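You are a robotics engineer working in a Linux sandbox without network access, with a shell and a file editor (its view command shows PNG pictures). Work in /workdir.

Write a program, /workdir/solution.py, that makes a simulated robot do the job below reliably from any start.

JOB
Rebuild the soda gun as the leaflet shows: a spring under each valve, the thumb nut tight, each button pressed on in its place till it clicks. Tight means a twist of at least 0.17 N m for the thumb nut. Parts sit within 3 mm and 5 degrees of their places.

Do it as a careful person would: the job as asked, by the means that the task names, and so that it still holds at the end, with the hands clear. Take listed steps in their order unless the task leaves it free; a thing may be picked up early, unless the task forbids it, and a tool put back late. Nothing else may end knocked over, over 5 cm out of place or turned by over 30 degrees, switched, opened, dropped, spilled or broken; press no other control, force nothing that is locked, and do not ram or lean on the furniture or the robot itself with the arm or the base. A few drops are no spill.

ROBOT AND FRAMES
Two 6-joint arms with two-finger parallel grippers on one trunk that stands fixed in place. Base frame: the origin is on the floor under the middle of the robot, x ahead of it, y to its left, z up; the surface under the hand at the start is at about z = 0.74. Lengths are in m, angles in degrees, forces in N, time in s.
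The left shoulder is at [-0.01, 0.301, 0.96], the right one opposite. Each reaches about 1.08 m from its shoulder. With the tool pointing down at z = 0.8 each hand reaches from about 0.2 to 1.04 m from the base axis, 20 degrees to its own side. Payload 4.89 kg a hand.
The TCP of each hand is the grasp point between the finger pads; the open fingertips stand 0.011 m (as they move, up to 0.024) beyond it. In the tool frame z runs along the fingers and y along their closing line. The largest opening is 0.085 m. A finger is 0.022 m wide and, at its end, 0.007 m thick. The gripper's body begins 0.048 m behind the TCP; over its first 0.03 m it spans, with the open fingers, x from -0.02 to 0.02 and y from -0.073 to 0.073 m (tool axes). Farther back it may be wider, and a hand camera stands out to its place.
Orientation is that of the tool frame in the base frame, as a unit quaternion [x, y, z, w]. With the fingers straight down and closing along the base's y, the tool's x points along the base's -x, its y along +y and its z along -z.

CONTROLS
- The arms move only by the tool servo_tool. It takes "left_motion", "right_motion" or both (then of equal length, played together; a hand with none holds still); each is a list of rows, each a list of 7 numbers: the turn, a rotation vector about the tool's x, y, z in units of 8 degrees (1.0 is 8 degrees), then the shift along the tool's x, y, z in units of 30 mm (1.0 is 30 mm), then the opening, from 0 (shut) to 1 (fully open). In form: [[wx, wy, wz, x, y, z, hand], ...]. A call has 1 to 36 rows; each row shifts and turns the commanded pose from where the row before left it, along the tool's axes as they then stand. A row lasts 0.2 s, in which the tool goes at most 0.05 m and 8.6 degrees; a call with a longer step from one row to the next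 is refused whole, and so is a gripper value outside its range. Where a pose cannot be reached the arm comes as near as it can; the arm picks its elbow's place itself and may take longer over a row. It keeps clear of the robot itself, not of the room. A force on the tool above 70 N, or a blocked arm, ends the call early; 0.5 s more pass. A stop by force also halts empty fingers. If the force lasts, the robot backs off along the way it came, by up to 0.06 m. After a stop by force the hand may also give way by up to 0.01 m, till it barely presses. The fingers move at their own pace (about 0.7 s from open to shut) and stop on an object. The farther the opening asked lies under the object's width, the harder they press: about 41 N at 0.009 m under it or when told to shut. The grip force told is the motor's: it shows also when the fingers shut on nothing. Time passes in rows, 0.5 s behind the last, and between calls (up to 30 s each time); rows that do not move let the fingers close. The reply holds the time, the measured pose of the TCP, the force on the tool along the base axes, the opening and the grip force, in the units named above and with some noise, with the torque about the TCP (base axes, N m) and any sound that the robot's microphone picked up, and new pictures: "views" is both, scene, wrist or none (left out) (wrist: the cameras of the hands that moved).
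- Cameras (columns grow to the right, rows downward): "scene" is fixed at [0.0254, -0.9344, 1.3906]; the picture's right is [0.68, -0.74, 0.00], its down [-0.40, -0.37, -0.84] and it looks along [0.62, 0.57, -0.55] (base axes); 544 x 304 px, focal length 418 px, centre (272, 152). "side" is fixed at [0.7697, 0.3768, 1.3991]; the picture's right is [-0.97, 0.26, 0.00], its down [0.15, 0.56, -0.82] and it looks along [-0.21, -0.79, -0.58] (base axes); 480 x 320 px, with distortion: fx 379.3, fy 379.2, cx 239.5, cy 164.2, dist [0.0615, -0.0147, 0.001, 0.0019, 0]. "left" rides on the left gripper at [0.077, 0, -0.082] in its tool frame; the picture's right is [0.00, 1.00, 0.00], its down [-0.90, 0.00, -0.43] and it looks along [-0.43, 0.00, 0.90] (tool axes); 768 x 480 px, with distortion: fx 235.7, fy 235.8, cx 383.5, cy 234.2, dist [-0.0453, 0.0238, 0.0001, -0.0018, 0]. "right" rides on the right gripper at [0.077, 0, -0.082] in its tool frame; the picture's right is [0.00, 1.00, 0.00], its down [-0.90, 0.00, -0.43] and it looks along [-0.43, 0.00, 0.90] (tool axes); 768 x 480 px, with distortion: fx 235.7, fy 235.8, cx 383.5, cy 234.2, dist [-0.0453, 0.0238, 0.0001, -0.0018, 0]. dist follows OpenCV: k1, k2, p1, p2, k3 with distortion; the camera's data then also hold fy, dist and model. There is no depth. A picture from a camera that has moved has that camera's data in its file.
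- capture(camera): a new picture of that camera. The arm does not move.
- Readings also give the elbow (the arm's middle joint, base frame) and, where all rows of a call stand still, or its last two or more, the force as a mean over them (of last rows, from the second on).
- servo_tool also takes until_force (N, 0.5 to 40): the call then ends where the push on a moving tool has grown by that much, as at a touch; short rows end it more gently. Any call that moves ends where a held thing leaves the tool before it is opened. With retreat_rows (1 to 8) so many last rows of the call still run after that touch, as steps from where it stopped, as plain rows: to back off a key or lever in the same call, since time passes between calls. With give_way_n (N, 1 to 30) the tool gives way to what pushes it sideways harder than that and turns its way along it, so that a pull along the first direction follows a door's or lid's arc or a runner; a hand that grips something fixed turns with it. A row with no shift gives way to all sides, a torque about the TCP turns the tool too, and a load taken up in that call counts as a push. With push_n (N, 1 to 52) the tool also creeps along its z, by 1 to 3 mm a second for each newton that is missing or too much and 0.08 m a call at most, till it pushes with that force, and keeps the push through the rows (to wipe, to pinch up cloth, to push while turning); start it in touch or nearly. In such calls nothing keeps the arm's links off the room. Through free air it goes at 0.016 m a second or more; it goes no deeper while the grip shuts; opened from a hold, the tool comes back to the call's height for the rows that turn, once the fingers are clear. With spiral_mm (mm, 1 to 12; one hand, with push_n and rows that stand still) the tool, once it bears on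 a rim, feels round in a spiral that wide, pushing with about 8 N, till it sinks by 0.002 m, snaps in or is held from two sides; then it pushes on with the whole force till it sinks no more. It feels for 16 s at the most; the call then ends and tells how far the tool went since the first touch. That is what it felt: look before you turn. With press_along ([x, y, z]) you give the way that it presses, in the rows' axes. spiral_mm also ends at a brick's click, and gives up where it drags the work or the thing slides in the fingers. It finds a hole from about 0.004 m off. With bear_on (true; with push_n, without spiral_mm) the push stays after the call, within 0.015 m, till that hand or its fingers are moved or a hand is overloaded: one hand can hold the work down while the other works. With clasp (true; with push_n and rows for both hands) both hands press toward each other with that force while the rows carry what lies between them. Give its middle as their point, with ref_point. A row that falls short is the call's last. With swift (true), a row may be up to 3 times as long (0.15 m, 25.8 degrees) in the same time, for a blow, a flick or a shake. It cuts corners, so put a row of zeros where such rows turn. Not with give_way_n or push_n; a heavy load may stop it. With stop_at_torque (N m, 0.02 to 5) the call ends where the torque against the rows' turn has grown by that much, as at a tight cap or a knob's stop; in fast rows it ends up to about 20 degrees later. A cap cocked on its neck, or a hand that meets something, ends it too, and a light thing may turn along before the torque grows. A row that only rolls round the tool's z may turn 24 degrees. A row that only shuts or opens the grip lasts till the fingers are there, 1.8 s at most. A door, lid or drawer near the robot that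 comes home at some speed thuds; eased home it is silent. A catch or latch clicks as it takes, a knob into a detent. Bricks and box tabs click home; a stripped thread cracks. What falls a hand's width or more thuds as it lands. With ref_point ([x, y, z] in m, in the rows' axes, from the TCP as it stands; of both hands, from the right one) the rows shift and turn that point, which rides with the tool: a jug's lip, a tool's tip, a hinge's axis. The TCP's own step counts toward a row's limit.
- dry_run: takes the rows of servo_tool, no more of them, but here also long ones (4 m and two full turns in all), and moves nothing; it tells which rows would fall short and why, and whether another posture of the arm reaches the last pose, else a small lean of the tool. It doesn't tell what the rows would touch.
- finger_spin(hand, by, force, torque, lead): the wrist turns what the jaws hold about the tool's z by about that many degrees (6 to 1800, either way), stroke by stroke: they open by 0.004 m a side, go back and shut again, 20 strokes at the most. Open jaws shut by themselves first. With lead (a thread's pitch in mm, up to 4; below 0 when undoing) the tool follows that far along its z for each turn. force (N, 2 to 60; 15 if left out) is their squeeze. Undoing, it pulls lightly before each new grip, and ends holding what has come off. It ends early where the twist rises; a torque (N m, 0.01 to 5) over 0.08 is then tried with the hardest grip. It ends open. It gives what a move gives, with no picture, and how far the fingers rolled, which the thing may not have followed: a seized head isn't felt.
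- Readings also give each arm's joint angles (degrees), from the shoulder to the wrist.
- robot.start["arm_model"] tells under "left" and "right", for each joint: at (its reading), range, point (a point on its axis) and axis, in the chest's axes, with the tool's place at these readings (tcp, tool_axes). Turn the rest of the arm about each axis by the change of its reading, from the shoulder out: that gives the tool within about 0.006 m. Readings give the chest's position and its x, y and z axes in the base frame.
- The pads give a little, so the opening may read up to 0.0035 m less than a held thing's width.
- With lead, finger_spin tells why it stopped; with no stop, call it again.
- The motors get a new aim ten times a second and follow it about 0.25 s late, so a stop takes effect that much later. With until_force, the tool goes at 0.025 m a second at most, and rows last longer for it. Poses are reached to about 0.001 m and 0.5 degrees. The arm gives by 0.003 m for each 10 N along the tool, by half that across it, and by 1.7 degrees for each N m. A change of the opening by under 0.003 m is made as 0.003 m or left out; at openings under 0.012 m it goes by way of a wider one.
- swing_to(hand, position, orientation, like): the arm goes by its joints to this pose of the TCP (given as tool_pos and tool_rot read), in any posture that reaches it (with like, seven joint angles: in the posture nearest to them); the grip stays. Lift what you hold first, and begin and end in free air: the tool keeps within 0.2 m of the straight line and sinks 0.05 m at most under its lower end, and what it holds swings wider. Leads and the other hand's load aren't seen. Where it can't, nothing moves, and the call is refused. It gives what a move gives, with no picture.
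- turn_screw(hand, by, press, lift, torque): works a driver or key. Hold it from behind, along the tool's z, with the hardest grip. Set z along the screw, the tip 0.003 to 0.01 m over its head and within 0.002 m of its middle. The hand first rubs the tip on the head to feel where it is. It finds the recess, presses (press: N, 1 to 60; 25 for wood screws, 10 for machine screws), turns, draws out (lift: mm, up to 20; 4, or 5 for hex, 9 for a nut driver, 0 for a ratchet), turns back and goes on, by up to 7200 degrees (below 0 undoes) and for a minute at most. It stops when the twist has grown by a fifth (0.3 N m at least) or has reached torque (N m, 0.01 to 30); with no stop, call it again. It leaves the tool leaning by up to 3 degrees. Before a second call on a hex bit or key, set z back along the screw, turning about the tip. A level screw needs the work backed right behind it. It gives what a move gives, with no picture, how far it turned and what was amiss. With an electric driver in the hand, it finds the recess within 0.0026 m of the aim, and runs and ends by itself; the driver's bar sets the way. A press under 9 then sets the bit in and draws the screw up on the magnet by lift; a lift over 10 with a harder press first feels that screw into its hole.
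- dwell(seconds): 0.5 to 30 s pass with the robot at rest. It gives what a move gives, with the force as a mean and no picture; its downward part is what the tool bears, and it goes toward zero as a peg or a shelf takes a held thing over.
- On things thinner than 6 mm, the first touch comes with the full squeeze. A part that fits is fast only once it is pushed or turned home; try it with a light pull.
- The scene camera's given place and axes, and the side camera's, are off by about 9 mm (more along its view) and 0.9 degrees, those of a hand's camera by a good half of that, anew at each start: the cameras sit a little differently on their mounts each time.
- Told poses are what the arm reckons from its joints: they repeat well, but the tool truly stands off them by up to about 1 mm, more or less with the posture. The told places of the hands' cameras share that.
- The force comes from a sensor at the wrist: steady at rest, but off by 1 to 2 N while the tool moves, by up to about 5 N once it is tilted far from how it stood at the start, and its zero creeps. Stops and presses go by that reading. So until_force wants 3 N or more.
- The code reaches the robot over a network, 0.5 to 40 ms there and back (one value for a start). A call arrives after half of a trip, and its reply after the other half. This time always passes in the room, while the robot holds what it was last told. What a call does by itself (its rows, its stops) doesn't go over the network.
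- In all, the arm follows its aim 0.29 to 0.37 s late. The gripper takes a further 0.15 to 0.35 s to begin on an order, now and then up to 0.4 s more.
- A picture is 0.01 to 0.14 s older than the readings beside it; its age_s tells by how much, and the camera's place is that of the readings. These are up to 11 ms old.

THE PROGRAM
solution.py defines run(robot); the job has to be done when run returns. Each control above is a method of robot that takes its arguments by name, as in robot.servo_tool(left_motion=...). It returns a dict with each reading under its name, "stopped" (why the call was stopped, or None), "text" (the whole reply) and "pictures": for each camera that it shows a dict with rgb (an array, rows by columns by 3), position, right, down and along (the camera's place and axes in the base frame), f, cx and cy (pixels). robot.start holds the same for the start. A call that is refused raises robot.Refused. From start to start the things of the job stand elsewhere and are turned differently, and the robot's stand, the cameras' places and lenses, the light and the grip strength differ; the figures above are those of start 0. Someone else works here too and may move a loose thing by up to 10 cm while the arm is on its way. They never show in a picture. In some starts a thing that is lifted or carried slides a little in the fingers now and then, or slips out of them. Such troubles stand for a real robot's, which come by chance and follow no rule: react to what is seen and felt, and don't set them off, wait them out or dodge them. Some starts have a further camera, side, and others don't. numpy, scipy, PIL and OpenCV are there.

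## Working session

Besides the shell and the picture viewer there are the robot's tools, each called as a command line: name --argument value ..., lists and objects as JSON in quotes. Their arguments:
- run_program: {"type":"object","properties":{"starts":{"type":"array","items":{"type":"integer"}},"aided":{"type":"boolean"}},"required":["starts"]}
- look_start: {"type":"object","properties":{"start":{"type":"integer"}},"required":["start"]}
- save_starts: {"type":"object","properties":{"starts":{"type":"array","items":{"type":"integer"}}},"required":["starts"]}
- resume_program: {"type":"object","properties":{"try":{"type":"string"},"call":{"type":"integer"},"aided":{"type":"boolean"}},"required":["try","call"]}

Start 0 reads:
clock: 0.0
left_tool_pos: [0.5597, -0.0298, 1.0729]
left_tool_rot: [0.0, 1.0, 0.0, 0.0]
left_wrist_force: [0.0, 0.0, 0.0]
left_torque: [0.0, 0.0, 0.0]
left_width: 0.0853
left_finger_force: 0.2
left_joint angles: [30.5, 23.4, 0.0, 71.8, 95.1, 90.0, 30.5]
left_elbow: [0.202, 0.3281, 1.35]
right_tool_pos: [0.4371, -0.5371, 1.1078]
right_tool_rot: [0.0, 1.0, 0.0, 0.0]
right_wrist_force: [0.0, 0.0, 0.0]
right_torque: [0.0, 0.0, 0.0]
right_width: 0.0853
right_finger_force: 0.0
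right_joint angles: [-37.1, -16.4, 0.0, 109.1, 92.6, 90.0, -37.0]
right_elbow: [-0.032, -0.3419, 1.3679]
chest position: [0.0, 0.0001, 0.9599]
chest axes: [[1.0, 0.0004, 0.0], [-0.0004, 1.0, 0.0], [0.0, 0.0, 1.0]]
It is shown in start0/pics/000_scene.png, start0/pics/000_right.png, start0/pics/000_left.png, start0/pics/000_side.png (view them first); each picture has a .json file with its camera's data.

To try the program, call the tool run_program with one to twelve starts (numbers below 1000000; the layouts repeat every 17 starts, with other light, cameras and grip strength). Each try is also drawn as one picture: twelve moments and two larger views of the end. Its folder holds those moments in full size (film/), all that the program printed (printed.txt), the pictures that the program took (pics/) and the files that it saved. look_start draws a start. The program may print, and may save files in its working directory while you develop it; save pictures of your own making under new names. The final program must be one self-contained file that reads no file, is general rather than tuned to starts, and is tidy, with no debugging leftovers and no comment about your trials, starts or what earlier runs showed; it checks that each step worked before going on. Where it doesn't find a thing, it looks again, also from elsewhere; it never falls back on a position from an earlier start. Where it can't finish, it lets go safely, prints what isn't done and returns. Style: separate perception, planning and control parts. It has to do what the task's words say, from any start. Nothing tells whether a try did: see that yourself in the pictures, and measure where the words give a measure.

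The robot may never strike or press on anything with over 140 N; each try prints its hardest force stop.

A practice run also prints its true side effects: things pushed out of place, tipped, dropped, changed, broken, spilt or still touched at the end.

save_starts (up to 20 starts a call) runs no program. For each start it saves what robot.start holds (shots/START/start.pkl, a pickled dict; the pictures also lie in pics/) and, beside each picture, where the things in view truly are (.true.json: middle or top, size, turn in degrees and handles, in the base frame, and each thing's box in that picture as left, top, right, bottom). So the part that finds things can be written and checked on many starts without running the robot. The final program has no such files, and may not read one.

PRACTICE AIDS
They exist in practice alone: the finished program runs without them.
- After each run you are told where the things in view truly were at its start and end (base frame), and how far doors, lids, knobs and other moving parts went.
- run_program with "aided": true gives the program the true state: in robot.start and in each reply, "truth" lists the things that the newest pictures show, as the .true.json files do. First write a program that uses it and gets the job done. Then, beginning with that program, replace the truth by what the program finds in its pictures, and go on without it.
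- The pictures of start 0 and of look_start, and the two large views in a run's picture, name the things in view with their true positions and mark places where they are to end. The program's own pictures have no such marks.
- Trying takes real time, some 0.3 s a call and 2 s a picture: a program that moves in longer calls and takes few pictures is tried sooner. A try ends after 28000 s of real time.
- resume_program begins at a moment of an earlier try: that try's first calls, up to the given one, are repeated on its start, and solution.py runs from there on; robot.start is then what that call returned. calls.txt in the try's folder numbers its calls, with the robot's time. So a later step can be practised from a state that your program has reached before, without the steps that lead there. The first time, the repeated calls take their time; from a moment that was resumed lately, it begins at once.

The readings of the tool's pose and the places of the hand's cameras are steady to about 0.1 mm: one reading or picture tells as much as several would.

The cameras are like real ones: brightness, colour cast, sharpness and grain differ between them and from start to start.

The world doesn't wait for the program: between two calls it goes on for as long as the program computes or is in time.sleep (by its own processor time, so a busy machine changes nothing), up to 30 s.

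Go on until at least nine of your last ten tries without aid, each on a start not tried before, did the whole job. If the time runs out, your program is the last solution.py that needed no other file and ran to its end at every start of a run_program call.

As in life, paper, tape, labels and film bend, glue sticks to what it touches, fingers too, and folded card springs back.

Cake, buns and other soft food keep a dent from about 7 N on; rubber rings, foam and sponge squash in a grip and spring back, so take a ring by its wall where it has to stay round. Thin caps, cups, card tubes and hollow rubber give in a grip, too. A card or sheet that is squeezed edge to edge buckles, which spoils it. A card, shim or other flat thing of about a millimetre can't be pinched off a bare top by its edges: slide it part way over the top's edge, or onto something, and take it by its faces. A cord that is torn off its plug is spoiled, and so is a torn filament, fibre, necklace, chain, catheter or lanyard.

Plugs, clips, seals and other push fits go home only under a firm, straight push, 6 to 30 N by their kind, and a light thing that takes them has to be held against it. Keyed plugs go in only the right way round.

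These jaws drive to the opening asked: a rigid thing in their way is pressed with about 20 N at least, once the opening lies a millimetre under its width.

```bash
cd /workdir; ls -laR . | head -50; cat start0/pics/*.json; nproc; free -g; python3 -c "import cv2, scipy, numpy; print(cv2.__version__, scipy.__version__, numpy.__version__)"
```

```text
.:
total 16
drwxr-xr-x  4 agent agent 4096 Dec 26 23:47 .
drwxr-xr-x 22 root  root  4096 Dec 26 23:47 ..
drwxr-xr-x  2 agent agent 4096 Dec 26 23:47 pics
drwxr-xr-x  3 agent agent 4096 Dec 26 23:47 start0

./pics:
total 8
drwxr-xr-x 2 agent agent 4096 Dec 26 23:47 .
drwxr-xr-x 4 agent agent 4096 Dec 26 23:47 ..

./start0:
total 12
drwxr-xr-x 3 agent agent 4096 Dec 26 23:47 .
drwxr-xr-x 4 agent agent 4096 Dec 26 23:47 ..
drwxr-xr-x 2 agent agent 4096 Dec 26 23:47 pics

./start0/pics:
total 1440
drwxr-xr-x 2 agent agent   4096 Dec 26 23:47 .
drwxr-xr-x 3 agent agent   4096 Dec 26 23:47 ..
-rw-r--r-- 1 agent agent    274 Jan  1  1970 000_left.json
-rw-r--r-- 1 agent agent 536361 Jan  1  1970 000_left.png
-rw-r--r-- 1 agent agent    276 Jan  1  1970 000_right.json
-rw-r--r-- 1 agent agent 410661 Jan  1  1970 000_right.png
-rw-r--r-- 1 agent agent    199 Jan  1  1970 000_scene.json
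-rw-r--r-- 1 agent agent 275392 Jan  1  1970 000_scene.png
-rw-r--r-- 1 agent agent    274 Jan  1  1970 000_side.json
-rw-r--r-- 1 agent agent 219097 Jan  1  1970 000_side.png
{"position": [0.4812, -0.03, 1.1548], "right": [-0.0018, 1.0, -0.0009], "down": [0.9034, 0.002, 0.4289], "along": [0.4289, -0.0001, -0.9034], "f": 235.7, "cx": 383.5, "cy": 234.2, "fy": 235.8, "dist": [-0.0453, 0.0238, 0.0001, -0.0018, 0], "model": "radial", "age_s": 0.018}{"position": [0.362, -0.5365, 1.1887], "right": [-0.0003, 1.0, -0.0005], "down": [0.9037, 0.0005, 0.4282], "along": [0.4282, -0.0002, -0.9037], "f": 235.7, "cx": 383.5, "cy": 234.2, "fy": 235.8, "dist": [-0.0453, 0.0238, 0.0001, -0.0018, 0], "model": "radial", "age_s": 0.034}{"position": [0.0254, -0.9344, 1.3906], "right": [0.6773, -0.7357, 0.0], "down": [-0.4034, -0.3714, -0.8363], "along": [0.6153, 0.5665, -0.5483], "f": 417.6, "cx": 272.0, "cy": 152.0, "age_s": 0.077}{"position": [0.7697, 0.3768, 1.3991], "right": [-0.9654, 0.2606, 0.0], "down": [0.1505, 0.5577, -0.8162], "along": [-0.2127, -0.788, -0.5777], "f": 379.3, "cx": 239.5, "cy": 164.2, "fy": 379.2, "dist": [0.0615, -0.0147, 0.001, 0.0019, 0], "model": "radial", "age_s": 0.097}2
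               total        used        free      shared  buff/cache   available
Mem:               3           0           3           0           0           3
Swap:              0           0           0
4.12.0 1.16.1 2.3.5
```

View /workdir/start0/pics/000_scene.png

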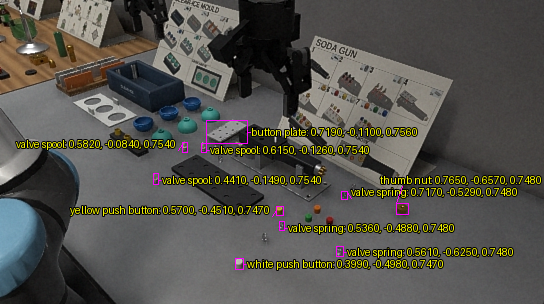

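View /workdir/start0/pics/000_right.png

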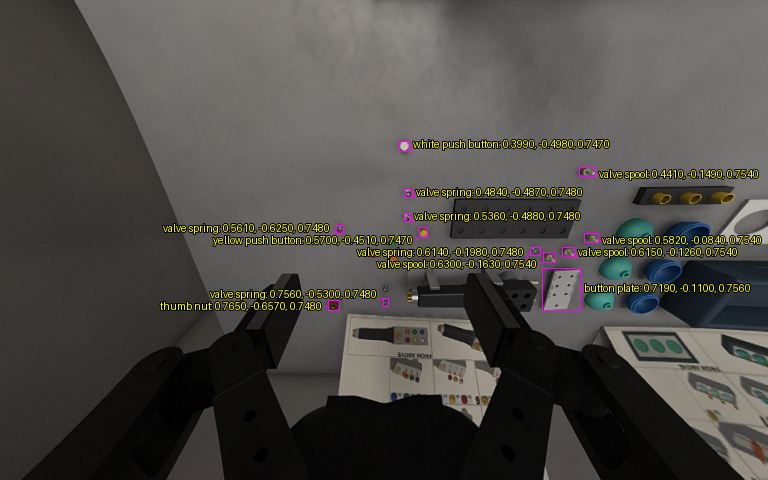

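View /workdir/start0/pics/000_left.png

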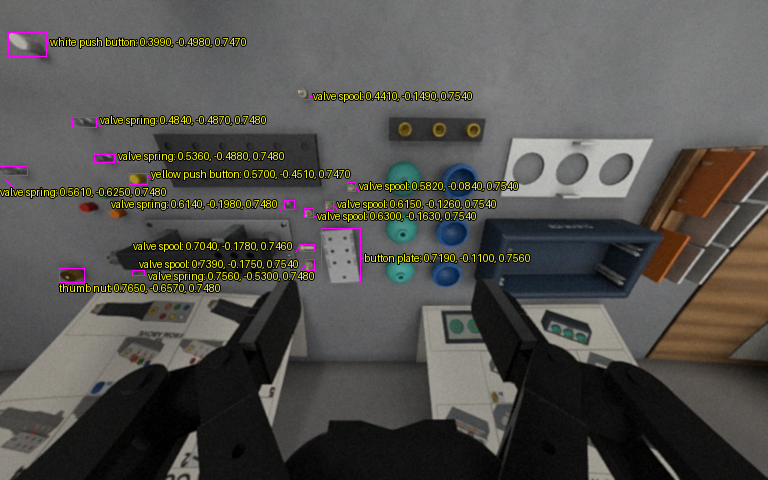

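View /workdir/start0/pics/000_side.png

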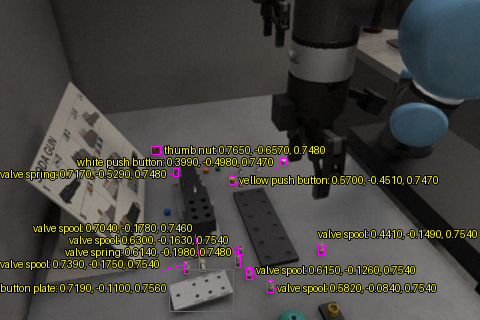

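save_starts --starts '[0,1,2,3,4,5,6,7,8,9,10,11,12,13,14,15,16]'

```text
shots/0: start.pkl, pics/000_scene.true.json, pics/000_right.true.json, pics/000_left.true.json, pics/000_side.true.json
shots/1: start.pkl, pics/000_scene.true.json, pics/000_right.true.json, pics/000_left.true.json, pics/000_side.true.json
shots/2: start.pkl, pics/000_scene.true.json, pics/000_right.true.json, pics/000_left.true.json, pics/000_side.true.json
shots/3: start.pkl, pics/000_scene.true.json, pics/000_right.true.json, pics/000_left.true.json, pics/000_side.true.json
shots/4: start.pkl, pics/000_scene.true.json, pics/000_right.true.json, pics/000_left.true.json, pics/000_side.true.json
shots/5: start.pkl, pics/000_scene.true.json, pics/000_right.true.json, pics/000_left.true.json, pics/000_side.true.json
shots/6: start.pkl, pics/000_scene.true.json, pics/000_right.true.json, pics/000_left.true.json, pics/000_side.true.json
shots/7: start.pkl, pics/000_scene.true.json, pics/000_right.true.json, pics/000_left.true.json, pics/000_side.true.json
shots/8: start.pkl, pics/000_scene.true.json, pics/000_right.true.json, pics/000_left.true.json, pics/000_side.true.json
shots/9: start.pkl, pics/000_scene.true.json, pics/000_right.true.json, pics/000_left.true.json, pics/000_side.true.json
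shots/10: start.pkl, pics/000_scene.true.json, pics/000_right.true.json, pics/000_left.true.json, pics/000_side.true.json
shots/11: start.pkl, pics/000_scene.true.json, pics/000_right.true.json, pics/000_left.true.json, pics/000_side.true.json
shots/12: start.pkl, pics/000_scene.true.json, pics/000_right.true.json, pics/000_left.true.json, pics/000_side.true.json
shots/13: start.pkl, pics/000_scene.true.json, pics/000_right.true.json, pics/000_left.true.json, pics/000_side.true.json
shots/14: start.pkl, pics/000_scene.true.json, pics/000_right.true.json, pics/000_left.true.json, pics/000_side.true.json
shots/15: start.pkl, pics/000_scene.true.json, pics/000_right.true.json, pics/000_left.true.json, pics/000_side.true.json
shots/16: start.pkl, pics/000_scene.true.json, pics/000_right.true.json, pics/000_left.true.json, pics/000_side.true.json
```

```bash
cd /workdir; ls shots/0 shots/0/pics; cat shots/0/pics/000_right.true.json | head -c 6000; python3 -c "
import pickle
d=pickle.load(open('shots/0/start.pkl','rb'))
for k,v in d.items():
    if k=='pictures':
        for c,p in v.items(): print(c,{a:(b if a!='rgb' else b.shape) for a,b in p.items()})
    else: print(k,':',v)
"
```

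```text
shots/0:
pics
start.pkl

shots/0/pics:
000_left.json
000_left.png
000_left.true.json
000_right.json
000_right.png
000_right.true.json
000_scene.json
000_scene.png
000_scene.true.json
000_side.json
000_side.png
000_side.true.json
{"time_s": 0.0, "things": [{"name": "valve spring", "centre": [0.536, -0.488, 0.748], "size": [0.012, 0.012, 0.016], "yaw": -18.0, "tilt": 0, "foot_top_z": [0.74, 0.756], "box": [404, 213, 410, 221]}, {"name": "valve spool", "centre": [0.441, -0.149, 0.754], "size": [0.012, 0.012, 0.028], "yaw": -104.0, "tilt": 0, "foot_top_z": [0.74, 0.768], "box": [579, 167, 595, 176]}, {"name": "valve spring", "centre": [0.614, -0.198, 0.748], "size": [0.012, 0.012, 0.016], "yaw": -177.0, "tilt": 0, "foot_top_z": [0.74, 0.756], "box": [530, 247, 540, 255]}, {"name": "valve spool", "centre": [0.63, -0.163, 0.754], "size": [0.012, 0.012, 0.028], "yaw": 110.0, "tilt": 0, "foot_top_z": [0.74, 0.768], "box": [543, 252, 555, 262]}, {"name": "valve spring", "centre": [0.561, -0.625, 0.748], "size": [0.012, 0.012, 0.016], "yaw": 109.0, "tilt": 0, "foot_top_z": [0.74, 0.756], "box": [336, 225, 343, 233]}, {"name": "valve spool", "centre": [0.582, -0.084, 0.754], "size": [0.012, 0.012, 0.028], "yaw": -86.0, "tilt": 0, "foot_top_z": [0.74, 0.768], "box": [584, 233, 598, 242]}, {"name": "valve spring", "centre": [0.717, -0.529, 0.748], "size": [0.012, 0.012, 0.016], "yaw": -118.0, "tilt": 0, "foot_top_z": [0.74, 0.756]}, {"name": "valve spool", "centre": [0.739, -0.175, 0.754], "size": [0.012, 0.012, 0.028], "yaw": -38.0, "tilt": 0, "foot_top_z": [0.74, 0.768]}, {"name": "valve spring", "centre": [0.484, -0.487, 0.748], "size": [0.012, 0.012, 0.016], "yaw": -38.0, "tilt": 0, "foot_top_z": [0.74, 0.756], "box": [404, 189, 412, 197]}, {"name": "valve spool", "centre":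 [0.704, -0.178, 0.746], "size": [0.012, 0.012, 0.028], "yaw": 179.0, "tilt": 90, "foot_top_z": [0.738, 0.754]}, {"name": "valve spring", "centre": [0.756, -0.53, 0.748], "size": [0.012, 0.012, 0.016], "yaw": 31.0, "tilt": 0, "foot_top_z": [0.74, 0.756], "box": [383, 298, 388, 306]}, {"name": "valve spool", "centre": [0.615, -0.126, 0.754], "size": [0.012, 0.012, 0.028], "yaw": 86.0, "tilt": 0, "foot_top_z": [0.74, 0.768], "box": [562, 247, 574, 257]}, {"name": "button plate", "centre": [0.719, -0.11, 0.756], "size": [0.117, 0.058, 0.005], "yaw": 5.0, "tilt": 0, "foot_top_z": [0.754, 0.759], "box": [542, 268, 580, 310]}, {"name": "thumb nut", "centre": [0.765, -0.657, 0.748], "size": [0.025, 0.025, 0.016], "yaw": 96.0, "tilt": 0, "foot_top_z": [0.74, 0.756], "box": [328, 300, 339, 310]}, {"name": "white push button", "centre": [0.399, -0.498, 0.747], "size": [0.016, 0.016, 0.014], "yaw": -150.0, "tilt": 0, "foot_top_z": [0.74, 0.754], "box": [399, 141, 409, 151]}, {"name": "yellow push button", "centre": [0.57, -0.451, 0.747], "size": [0.016, 0.016, 0.014], "yaw": 4.0, "tilt": 0, "foot_top_z": [0.74, 0.754], "box": [419, 227, 427, 237]}]}stopped : None
text : clock: 0.0
left_tool_pos: [0.5597, -0.0298, 1.0729]
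left_tool_rot: [0.0, 1.0, 0.0, 0.0]
left_wrist_force: [0.0, 0.0, 0.0]
left_torque: [0.0, 0.0, 0.0]
left_width: 0.0853
left_finger_force: 0.2
left_joint angles: [30.5, 23.4, 0.0, 71.8, 95.1, 90.0, 30.5]
left_elbow: [0.202, 0.3281, 1.35]
right_tool_pos: [0.4371, -0.5371, 1.1078]
right_tool_rot: [0.0, 1.0, 0.0, 0.0]
right_wrist_force: [0.0, 0.0, 0.0]
right_torque: [0.0, 0.0, 0.0]
right_width: 0.0853
right_finger_force: 0.0
right_joint angles: [-37.1, -16.4, 0.0, 109.1, 92.6, 90.0, -37.0]
right_elbow: [-0.032, -0.3419, 1.3679]
chest position: [0.0, 0.0001, 0.9599]
chest axes: [[1.0, 0.0004, 0.0], [-0.0004, 1.0, 0.0], [0.0, 0.0, 1.0]]
clock : 0.0
left_tool_pos : [0.5597, -0.0298, 1.0729]
left_tool_rot : [0.0, 1.0, 0.0, 0.0]
left_wrist_force : [0.0, 0.0, 0.0]
left_torque : [0.0, 0.0, 0.0]
left_width : 0.0853
left_finger_force : 0.2
left_joint angles : [30.5, 23.4, 0.0, 71.8, 95.1, 90.0, 30.5]
left_elbow : [0.202, 0.3281, 1.35]
right_tool_pos : [0.4371, -0.5371, 1.1078]
right_tool_rot : [0.0, 1.0, 0.0, 0.0]
right_wrist_force : [0.0, 0.0, 0.0]
right_torque : [0.0, 0.0, 0.0]
right_width : 0.0853
right_finger_force : 0.0
right_joint angles : [-37.1, -16.4, 0.0, 109.1, 92.6, 90.0, -37.0]
right_elbow : [-0.032, -0.3419, 1.3679]
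chest position : [0.0, 0.0001, 0.9599]
chest axes : [[1.0, 0.0004, 0.0], [-0.0004, 1.0, 0.0], [0.0, 0.0, 1.0]]
scene {'position': array([ 0.0254, -0.9344,  1.3906]), 'right': array([ 0.6773, -0.7357,  0.    ]), 'down': array([-0.4034, -0.3714, -0.8363]), 'along': array([ 0.6153,  0.5665, -0.5483]), 'f': 417.6, 'cx': 272.0, 'cy': 152.0, 'age_s': 0.077, 'rgb': (304, 544, 3)}
right {'position': array([ 0.362 , -0.5365,  1.1887]), 'right': array([-3.e-04,  1.e+00, -5.e-04]), 'down': array([9.037e-01, 5.000e-04, 4.282e-01]), 'along': array([ 4.282e-01, -2.000e-04, -9.037e-01]), 'f': 235.7, 'cx': 383.5, 'cy': 234.2, 'fy': 235.8, 'dist': array([-0.0453,  0.0238,  0.0001, -0.0018,  0.    ]), 'model': 'radial', 'age_s': 0.034, 'rgb': (480, 768, 3)}
left {'position': array([ 0.4812, -0.03  ,  1.1548]), 'right': array([-1.8e-03,  1.0e+00, -9.0e-04]), 'down': array([0.9034, 0.002 , 0.4289]), 'along': array([ 4.289e-01, -1.000e-04, -9.034e-01]), 'f': 235.7, 'cx': 383.5, 'cy': 234.2, 'fy': 235.8, 'dist': array([-0.0453,  0.0238,  0.0001, -0.0018,  0.    ]), 'model': 'radial', 'age_s': 0.018, 'rgb': (480, 768, 3)}
side {'position': array([0.7697, 0.3768, 1.3991]), 'right': array([-0.9654,  0.2606,  0.    ]), 'down': array([ 0.1505,  0.5577, -0.8162]), 'along': array([-0.2127, -0.788 , -0.5777]), 'f': 379.3, 'cx': 239.5, 'cy': 164.2, 'fy': 379.2, 'dist': array([ 0.0615, -0.0147,  0.001 ,  0.0019,  0.    ]), 'model': 'radial', 'age_s': 0.097, 'rgb': (320, 480, 3)}
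arm_model : {'left': {'at': [30.51, 23.37, 0.0, 71.76, 95.1, 89.99, 30.52], 'range': [[-170.0, 170.0], [-95.0, 112.0], [0.0, 0.0], [2.0, 164.0], [-66.0, 273.0], [-170.0, 170.0], [-175.0, 175.0]], 'point': [[0.06, 0.42, 0.0], [-0.0101, 0.3011, 0.0], [-0.0101, 0.3011, 0.0], [0.2017, 0.3284, 0.3901], [0.5381, 0.1301, 0.3551], [0.4736, 0.0207, 0.3551], [0.5597, -0.03, 0.255]], 'axis': [[0.0, 0.0, -1.0], [0.5077, 0.8615, 0.0], [0.0, 0.0, 0.0], [0.5077, 0.8615, 0.0], [-0.5077, -0.8615, 0.0], [0.8615, -0.5077, -0.0005], [0.0004, -0.0001, 1.0]], 'slides': [False, False, False, False, False, False, False], 'tcp': [0.5596, -0.03, 0.113], 'tool_axes': [[-1.0, -0.0001, 0.0004], [-0.0001, 1.0, 0.0001], [-0.0004, 0.0001, -1.0]]}, 'right': {'at': [-37.11, -16.44, 0.0, 109.06, 92.57, 90.01, -37.04], 'range': [[-170.0, 170.0], [-95.0, 112.0], [0.0, 0.0], [2.0, 164.0], [-66.0, 273.0], [-170.0, 170.0], [-175.0, 175.0]], 'point': [[0.06, -0.42, 0.0], [0.1433, -0.3099, 0.0], [0.1433, -0.3099, 0.0], [-0.0317, -0.3419, 0.4076], [0.2806, -0.5781, 0.3897], [0.3572, -0.4768, 0.3897], [0.4369, -0.5371, 0.2896]], 'axis': [[0.0, 0.0, 1.0], [0.6033, 0.7975, 0.0], [0.0, 0.0, 0.0], [0.6033, 0.7975, 0.0], [-0.6033, -0.7975, 0.0], [-0.7975, 0.6033, 0.0008], [-0.0008, 0.0004, -1.0]], 'slides': [False, False, False, False, False, False, False], 'tcp': [0.4368, -0.5371, 0.1476], 'tool_axes': [[-1.0, 0.0011, 0.0008], [0.0011, 1.0, 0.0004], [-0.0008, 0.0004, -1.0]]}}
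```

```bash
cd /workdir; cat > /tmp/a.py <<'E'
import pickle,json,numpy as np,cv2,glob
ims=[]
for s in range(17):
    d=pickle.load(open(f'shots/{s}/start.pkl','rb'))
    print(s,list(d['pictures']),d['left_tool_pos'],d['right_tool_pos'],d['chest position'])
    th={}
    for f in glob.glob(f'shots/{s}/pics/*.true.json'):
        for t in json.load(open(f))['things']:
            th[(t['name'],tuple(t['centre']))]=t
    for k in sorted(th):
        t=th[k]; print('   ',t['name'],t['centre'],t['size'],t['yaw'],t['tilt'],{a:b for a,b in t.items() if a not in('name','centre','size','yaw','tilt','box','foot_top_z')})
    ims.append(d['pictures']['scene']['rgb'])
ims.append(ims[0]*0)
for k in range(3):
    g=np.vstack([np.hstack(ims[k*6+i*2:k*6+i*2+2]) for i in range(3)])
    cv2.imwrite(f'/tmp/g{k}.png',cv2.resize(g[...,::-1],None,fx=1.5,fy=1.5,interpolation=cv2.INTER_CUBIC))
E
python3 /tmp/a.py | head -150
```

```text
0 ['scene', 'right', 'left', 'side'] [0.5597, -0.0298, 1.0729] [0.4371, -0.5371, 1.1078] [0.0, 0.0001, 0.9599]
    button plate [0.719, -0.11, 0.756] [0.117, 0.058, 0.005] 5.0 0 {}
    thumb nut [0.765, -0.657, 0.748] [0.025, 0.025, 0.016] 96.0 0 {}
    valve spool [0.441, -0.149, 0.754] [0.012, 0.012, 0.028] -104.0 0 {}
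    valve spool [0.582, -0.084, 0.754] [0.012, 0.012, 0.028] -86.0 0 {}
    valve spool [0.615, -0.126, 0.754] [0.012, 0.012, 0.028] 86.0 0 {}
    valve spool [0.63, -0.163, 0.754] [0.012, 0.012, 0.028] 110.0 0 {}
    valve spool [0.704, -0.178, 0.746] [0.012, 0.012, 0.028] 179.0 90 {}
    valve spool [0.739, -0.175, 0.754] [0.012, 0.012, 0.028] -38.0 0 {}
    valve spring [0.484, -0.487, 0.748] [0.012, 0.012, 0.016] -38.0 0 {}
    valve spring [0.536, -0.488, 0.748] [0.012, 0.012, 0.016] -18.0 0 {}
    valve spring [0.561, -0.625, 0.748] [0.012, 0.012, 0.016] 109.0 0 {}
    valve spring [0.614, -0.198, 0.748] [0.012, 0.012, 0.016] -177.0 0 {}
    valve spring [0.717, -0.529, 0.748] [0.012, 0.012, 0.016] -118.0 0 {}
    valve spring [0.756, -0.53, 0.748] [0.012, 0.012, 0.016] 31.0 0 {}
    white push button [0.399, -0.498, 0.747] [0.016, 0.016, 0.014] -150.0 0 {}
    yellow push button [0.57, -0.451, 0.747] [0.016, 0.016, 0.014] 4.0 0 {}
1 ['scene', 'right', 'left', 'side'] [0.4732, 0.0369, 1.1079] [0.5363, -0.5978, 1.1304] [0.0, -0.0, 0.9599]
    button plate [0.69, -0.065, 0.756] [0.117, 0.058, 0.005] 0.0 0 {}
    thumb nut [0.342, -0.318, 0.748] [0.025, 0.025, 0.016] -65.0 0 {}
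    valve spool [0.465, -0.365, 0.754] [0.012, 0.012, 0.028] 30.0 0 {}
    valve spool [0.557, -0.033, 0.754] [0.012, 0.012, 0.028] -25.0 0 {}
    valve spool [0.584, -0.39, 0.754] [0.012, 0.012, 0.028] 82.0 0 {}
    valve spool [0.607, -0.259, 0.754] [0.012, 0.012, 0.028] 53.0 0 {}
    valve spool [0.661, -0.132, 0.746] [0.012, 0.012, 0.028] 2.0 90 {}
    valve spool [0.703, -0.489, 0.754] [0.012, 0.012, 0.028] 106.0 0 {}
    valve spring [0.424, -0.296, 0.748] [0.012, 0.012, 0.016] -11.0 0 {}
    valve spring [0.542, 0.0, 0.748] [0.012, 0.012, 0.016] 131.0 0 {}
    valve spring [0.616, -0.325, 0.748] [0.012, 0.012, 0.016] -36.0 0 {}
    valve spring [0.621, -0.165, 0.748] [0.012, 0.012, 0.016] 83.0 0 {}
    valve spring [0.63, -0.131, 0.748] [0.012, 0.012, 0.016] 76.0 0 {}
    valve spring [0.635, -0.464, 0.748] [0.012, 0.012, 0.016] -28.0 0 {}
    white push button [0.427, -0.224, 0.747] [0.016, 0.016, 0.014] -171.0 0 {}
    yellow push button [0.605, -0.039, 0.747] [0.016, 0.016, 0.014] 165.0 0 {}
2 ['scene', 'right', 'left', 'side'] [0.4708, 0.0551, 1.1171] [0.5335, -0.5599, 1.0938] [0.0, 0.0, 0.9601]
    button plate [0.729, -0.057, 0.756] [0.117, 0.058, 0.005] 4.0 0 {}
    red push button [0.402, -0.337, 0.747] [0.016, 0.016, 0.014] -25.0 0 {}
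    thumb nut [0.513, -0.248, 0.748] [0.025, 0.025, 0.016] -5.0 0 {}
    valve spool [0.402, -0.105, 0.754] [0.012, 0.012, 0.028] -165.0 0 {}
    valve spool [0.604, 0.0, 0.754] [0.012, 0.012, 0.028] -68.0 0 {}
    valve spool [0.645, -0.454, 0.754] [0.012, 0.012, 0.028] -165.0 0 {}
    valve spool [0.65, -0.515, 0.754] [0.012, 0.012, 0.028] 15.0 0 {}
    valve spool [0.68, -0.237, 0.754] [0.012, 0.012, 0.028] 129.0 0 {}
    valve spring [0.454, -0.175, 0.748] [0.012, 0.012, 0.016] -74.0 0 {}
    valve spring [0.656, -0.181, 0.748] [0.012, 0.012, 0.016] -153.0 0 {}
    valve spring [0.684, -0.615, 0.748] [0.012, 0.012, 0.016] 81.0 0 {}
    valve spring [0.713, -0.484, 0.748] [0.012, 0.012, 0.016] 32.0 0 {}
    valve spring [0.86, -0.068, 0.748] [0.012, 0.012, 0.016] 126.0 0 {}
    valve spring [0.932, -0.071, 0.748] [0.012, 0.012, 0.016] -63.0 0 {}
    white push button [0.568, -0.419, 0.747] [0.016, 0.016, 0.014] 127.0 0 {}
    yellow push button [0.585, -0.501, 0.747] [0.016, 0.016, 0.014] -91.0 0 {}
3 ['scene', 'right', 'left', 'side'] [0.4703, 0.0623, 1.1334] [0.4655, -0.4497, 1.0683] [-0.0, 0.0001, 0.9599]
    button plate [0.698, -0.15, 0.756] [0.117, 0.058, 0.005] 7.0 0 {}
    thumb nut [0.759, -0.451, 0.748] [0.025, 0.025, 0.016] 54.0 0 {}
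    valve spool [0.396, -0.259, 0.754] [0.012, 0.012, 0.028] 138.0 0 {}
    valve spool [0.481, -0.059, 0.754] [0.012, 0.012, 0.028] 46.0 0 {}
    valve spool [0.602, -0.318, 0.754] [0.012, 0.012, 0.028] -68.0 0 {}
    valve spool [0.723, -0.543, 0.754] [0.012, 0.012, 0.028] 27.0 0 {}
    valve spool [0.767, -0.406, 0.754] [0.012, 0.012, 0.028] -161.0 0 {}
    valve spool [0.776, -0.219, 0.754] [0.012, 0.012, 0.028] 112.0 0 {}
    valve spring [0.407, -0.208, 0.748] [0.012, 0.012, 0.016] -64.0 0 {}
    valve spring [0.439, -0.293, 0.748] [0.012, 0.012, 0.016] -68.0 0 {}
    valve spring [0.569, -0.459, 0.748] [0.012, 0.012, 0.016] -74.0 0 {}
    valve spring [0.574, -0.05, 0.748] [0.012, 0.012, 0.016] -26.0 0 {}
    valve spring [0.655, -0.068, 0.748] [0.012, 0.012, 0.016] 14.0 0 {}
    valve spring [0.788, -0.343, 0.748] [0.012, 0.012, 0.016] 113.0 0 {}
    white push button [0.513, -0.426, 0.747] [0.016, 0.016, 0.014] 53.0 0 {}
    yellow push button [0.459, -0.405, 0.747] [0.016, 0.016, 0.014] -6.0 0 {}
4 ['scene', 'right', 'left', 'side'] [0.5592, 0.0322, 1.0696] [0.4881, -0.3375, 1.1275] [0.0001, -0.0001, 0.96]
    button plate [0.772, -0.009, 0.756] [0.117, 0.058, 0.005] -4.0 0 {}
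    thumb nut [0.575, -0.461, 0.748] [0.025, 0.025, 0.016] 40.0 0 {}
    valve spool [0.444, -0.062, 0.754] [0.012, 0.012, 0.028] 175.0 0 {}
    valve spool [0.532, -0.155, 0.754] [0.012, 0.012, 0.028] 58.0 0 {}
    valve spool [0.585, -0.295, 0.762] [0.012, 0.012, 0.028] 108.0 0 {}
    valve spool [0.797, -0.425, 0.754] [0.012, 0.012, 0.028] -71.0 0 {}
    valve spool [0.842, -0.343, 0.754] [0.012, 0.012, 0.028] 105.0 0 {}
    valve spool [0.846, -0.109, 0.754] [0.012, 0.012, 0.028] 4.0 0 {}
    valve spring [0.505, -0.416, 0.748] [0.012, 0.012, 0.016] 157.0 0 {}
    valve spring [0.539, 0.01, 0.748] [0.012, 0.012, 0.016] 20.0 0 {}
    valve spring [0.666, 0.044, 0.748] [0.012, 0.012, 0.016] -112.0 0 {}
    valve spring [0.687, -0.061, 0.748] [0.012, 0.012, 0.016] 116.0 0 {}
    valve spring [0.804, -0.336, 0.748] [0.012, 0.012, 0.016] 140.0 0 {}
    valve spring [0.842, -0.219, 0.748] [0.012, 0.012, 0.016] -158.0 0 {}
    white push button [0.839, -0.295, 0.747] [0.016, 0.016, 0.014] 20.0 0 {}
    yellow push button [0.429, -0.157, 0.747] [0.016, 0.016, 0.014] 175.0 0 {}
5 ['scene', 'right', 'left', 'side'] [0.5586, 0.0419, 1.0427] [0.6082, -0.5026, 1.0988] [0.0001, -0.0001, 0.9601]
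    button plate [0.835, -0.105, 0.756] [0.117, 0.058, 0.005] -9.0 0 {}
    thumb nut [0.839, -0.526, 0.748] [0.025, 0.025, 0.016] -138.0 0 {}
    valve spool [0.5, -0.267, 0.754] [0.012, 0.012, 0.028] -75.0 0 {}
    valve spool [0.544, -0.503, 0.754] [0.012, 0.012, 0.028] -51.0 0 {}
    valve spool [0.583, -0.374, 0.754] [0.012, 0.012, 0.028] -104.0 0 {}
    valve spool [0.706, -0.386, 0.754] [0.012, 0.012, 0.028] -110.0 0 {}
    valve spool [0.795, -0.491, 0.754] [0.012, 0.012, 0.028] -174.0 0 {}
    valve spool [0.88, -0.185, 0.754] [0.012, 0.012, 0.028] 175.0 0 {}
    valve spring [0.495, -0.169, 0.748] [0.012, 0.012, 0.016] -39.0 0 {}
    valve spring [0.565, -0.136, 0.748] [0.012, 0.012, 0.016] 131.0 0 {}
    valve spring [0.659, -0.036, 0.748] [0.012, 0.012, 0.016] -133.0 0 {}
    valve spring [0.669, -0.481, 0.748] [0.012, 0.012, 0.016] 97.0 0 {}
    valve spring [0.695, -0.422, 0.748] [0.012, 0.012, 0.016] 59.0 0 {}
    valve spring [0.715, -0.115, 0.748] [0.012, 0.012, 0.016] 137.0 0 {}
    white push button [0.881, -0.421, 0.747] [0.016, 0.016, 0.014] -108.0 0 {}
    yellow push button [0.862, -0.263, 0.747] [0.016, 0.016, 0.014] -24.0 0 {}
6 ['scene', 'right', 'left', 'side'] [0.4712, 0.0549, 1.109] [0.63, -0.4849, 1.1379] [-0.0001, -0.0, 0.9601]
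    button plate [0.836, -0.079, 0.756] [0.117, 0.058, 0.005] 5.0 0 {}
    thumb nut [0.578, -0.443, 0.748] [0.025, 0.025, 0.016] -136.0 0 {}
    valve spool [0.644, -0.379, 0.754] [0.012, 0.012, 0.028] 68.0 0 {}
    valve spool [0.769, -0.014, 0.754] [0.012, 0.012, 0.028] 51.0 0 {}
    valve spool [0.846, -0.592, 0.754] [0.012, 0.012, 0.028] -45.0 0 {}
    valve spool [0.932, -0.302, 0.754] [0.012, 0.012, 0.028] 32.0 0 {}
    valve spool [0.967, -0.053, 0.754] [0.012, 0.012, 0.028] 2.0 0 {}
    valve spool [1.038, -0.045, 0.754] [0.012, 0.012, 0.028] -31.0 0 {}
    valve spring [0.626, -0.167, 0.748] [0.012, 0.012, 0.016] 143.0 0 {}
    valve spring [0.673, -0.423, 0.748] [0.012, 0.012, 0.016] 112.0 0 {}
    valve spring [0.735, -0.035, 0.748] [0.012, 0.012, 0.016] 88.0 0 {}
    valve spring [0.738, -0.237, 0.756] [0.012, 0.012, 0.016] -43.0 0 {}
    valve spring [0.903, -0.138, 0.748] [0.012, 0.012, 0.016] 38.0 0 {}
    valve spring [0.922, -0.047, 0.748] [0.012, 0.012, 0.016] -48.0 0 {}
    white push button [0.764, -0.372, 0.747] [0.016, 0.016, 0.014] -22.0 0 {}
    yellow push button [0.786, -0.17, 0.747] [0.016, 0.016, 0.014] -15.0 0 {}
7 ['scene', 'right', 'left', 'side'] [0.5596, 0.0406, 1.0619] [0.5122, -0.3624, 1.1304] [0.0001, -0.0001, 0.9602]
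    button plate [0.866, -0.052, 0.756] [0.117, 0.058, 0.005] -24.0 0 {}
    thumb nut [0.819, -0.537, 0.748] [0.025, 0.025, 0.016] 60.0 0 {}
    valve spool [0.623, -0.483, 0.754] [0.012, 0.012, 0.028] 143.0 0 {}
    valve spool [0.646, -0.568, 0.754] [0.012, 0.012, 0.028] 7.0 0 {}
    valve spool [0.73, -0.012, 0.754] [0.012, 0.012, 0.028] 84.0 0 {}
    valve spool [0.761, -0.115, 0.754] [0.012, 0.012, 0.028] -75.0 0 {}
    valve spool [0.801, -0.655, 0.754] [0.012, 0.012, 0.028] -13.0 0 {}
    valve spool [0.899, -0.14, 0.754] [0.012, 0.012, 0.028] -63.0 0 {}
    valve spring [0.593, -0.085, 0.748] [0.012, 0.012, 0.016] 125.0 0 {}
    valve spring [0.694, -0.49, 0.748] [0.012, 0.012, 0.016] 176.0 0 {}
    valve spring [0.766, -0.297, 0.748] [0.012, 0.012, 0.016] 84.0 0 {}
    valve spring [0.909, -0.237, 0.748] [0.012, 0.012, 0.016] -110.0 0 {}
    valve spring [0.914, -0.196, 0.748] [0.012, 0.012, 0.016] -2.0 0 {}
    valve spring [0.929, -0.28, 0.748] [0.012, 0.012, 0.016] 40.0 0 {}
    white push button [0.581, -0.12, 0.747] [0.016, 0.016, 0.014] 39.0 0 {}
    yellow push button [0.925, -0.434, 0.747] [0.016, 0.016, 0.014] -161.0 0 {}
8 ['scene', 'right', 'left', 'side'] [0.5582, 0.0512, 1.0916] [0.4867, -0.5107, 1.1157] [0.0, -0.0, 0.96]
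    button plate [0.782, -0.01, 0.756] [0.117, 0.058, 0.005] 13.0 0 {}
    thumb nut [0.753, -0.534, 0.748] [0.025, 0.025, 0.016] -170.0 0 {}
    valve spool [0.518, -0.27, 0.754] [0.012, 0.012, 0.028] 163.0 0 {}
    valve spool [0.535, -0.358, 0.754] [0.012, 0.012, 0.028] -19.0 0 {}
    valve spool [0.554, -0.143, 0.754] [0.012, 0.012, 0.028] 31.0 0 {}
    valve spool [0.647, -0.394, 0.754] [0.012, 0.012, 0.028] -146.0 0 {}
    valve spool [0.875, -0.131, 0.754] [0.012, 0.012, 0.028] -113.0 0 {}
    valve spool [0.895, -0.184, 0.754] [0.012, 0.012, 0.028] 72.0 0 {}
    valve spring [0.54, -0.315, 0.748] [0.012, 0.012, 0.016] 153.0 0 {}
    valve spring [0.589, 0.014, 0.748] [0.012, 0.012, 0.016] 73.0 0 {}
    valve spring [0.622, -0.007, 0.748] [0.012, 0.012, 0.016] -44.0 0 {}
    valve spring [0.689, -0.393, 0.748] [0.012, 0.012, 0.016] 107.0 0 {}
    valve spring [0.714, -0.181, 0.748] [0.012, 0.012, 0.016] -105.0 0 {}
```

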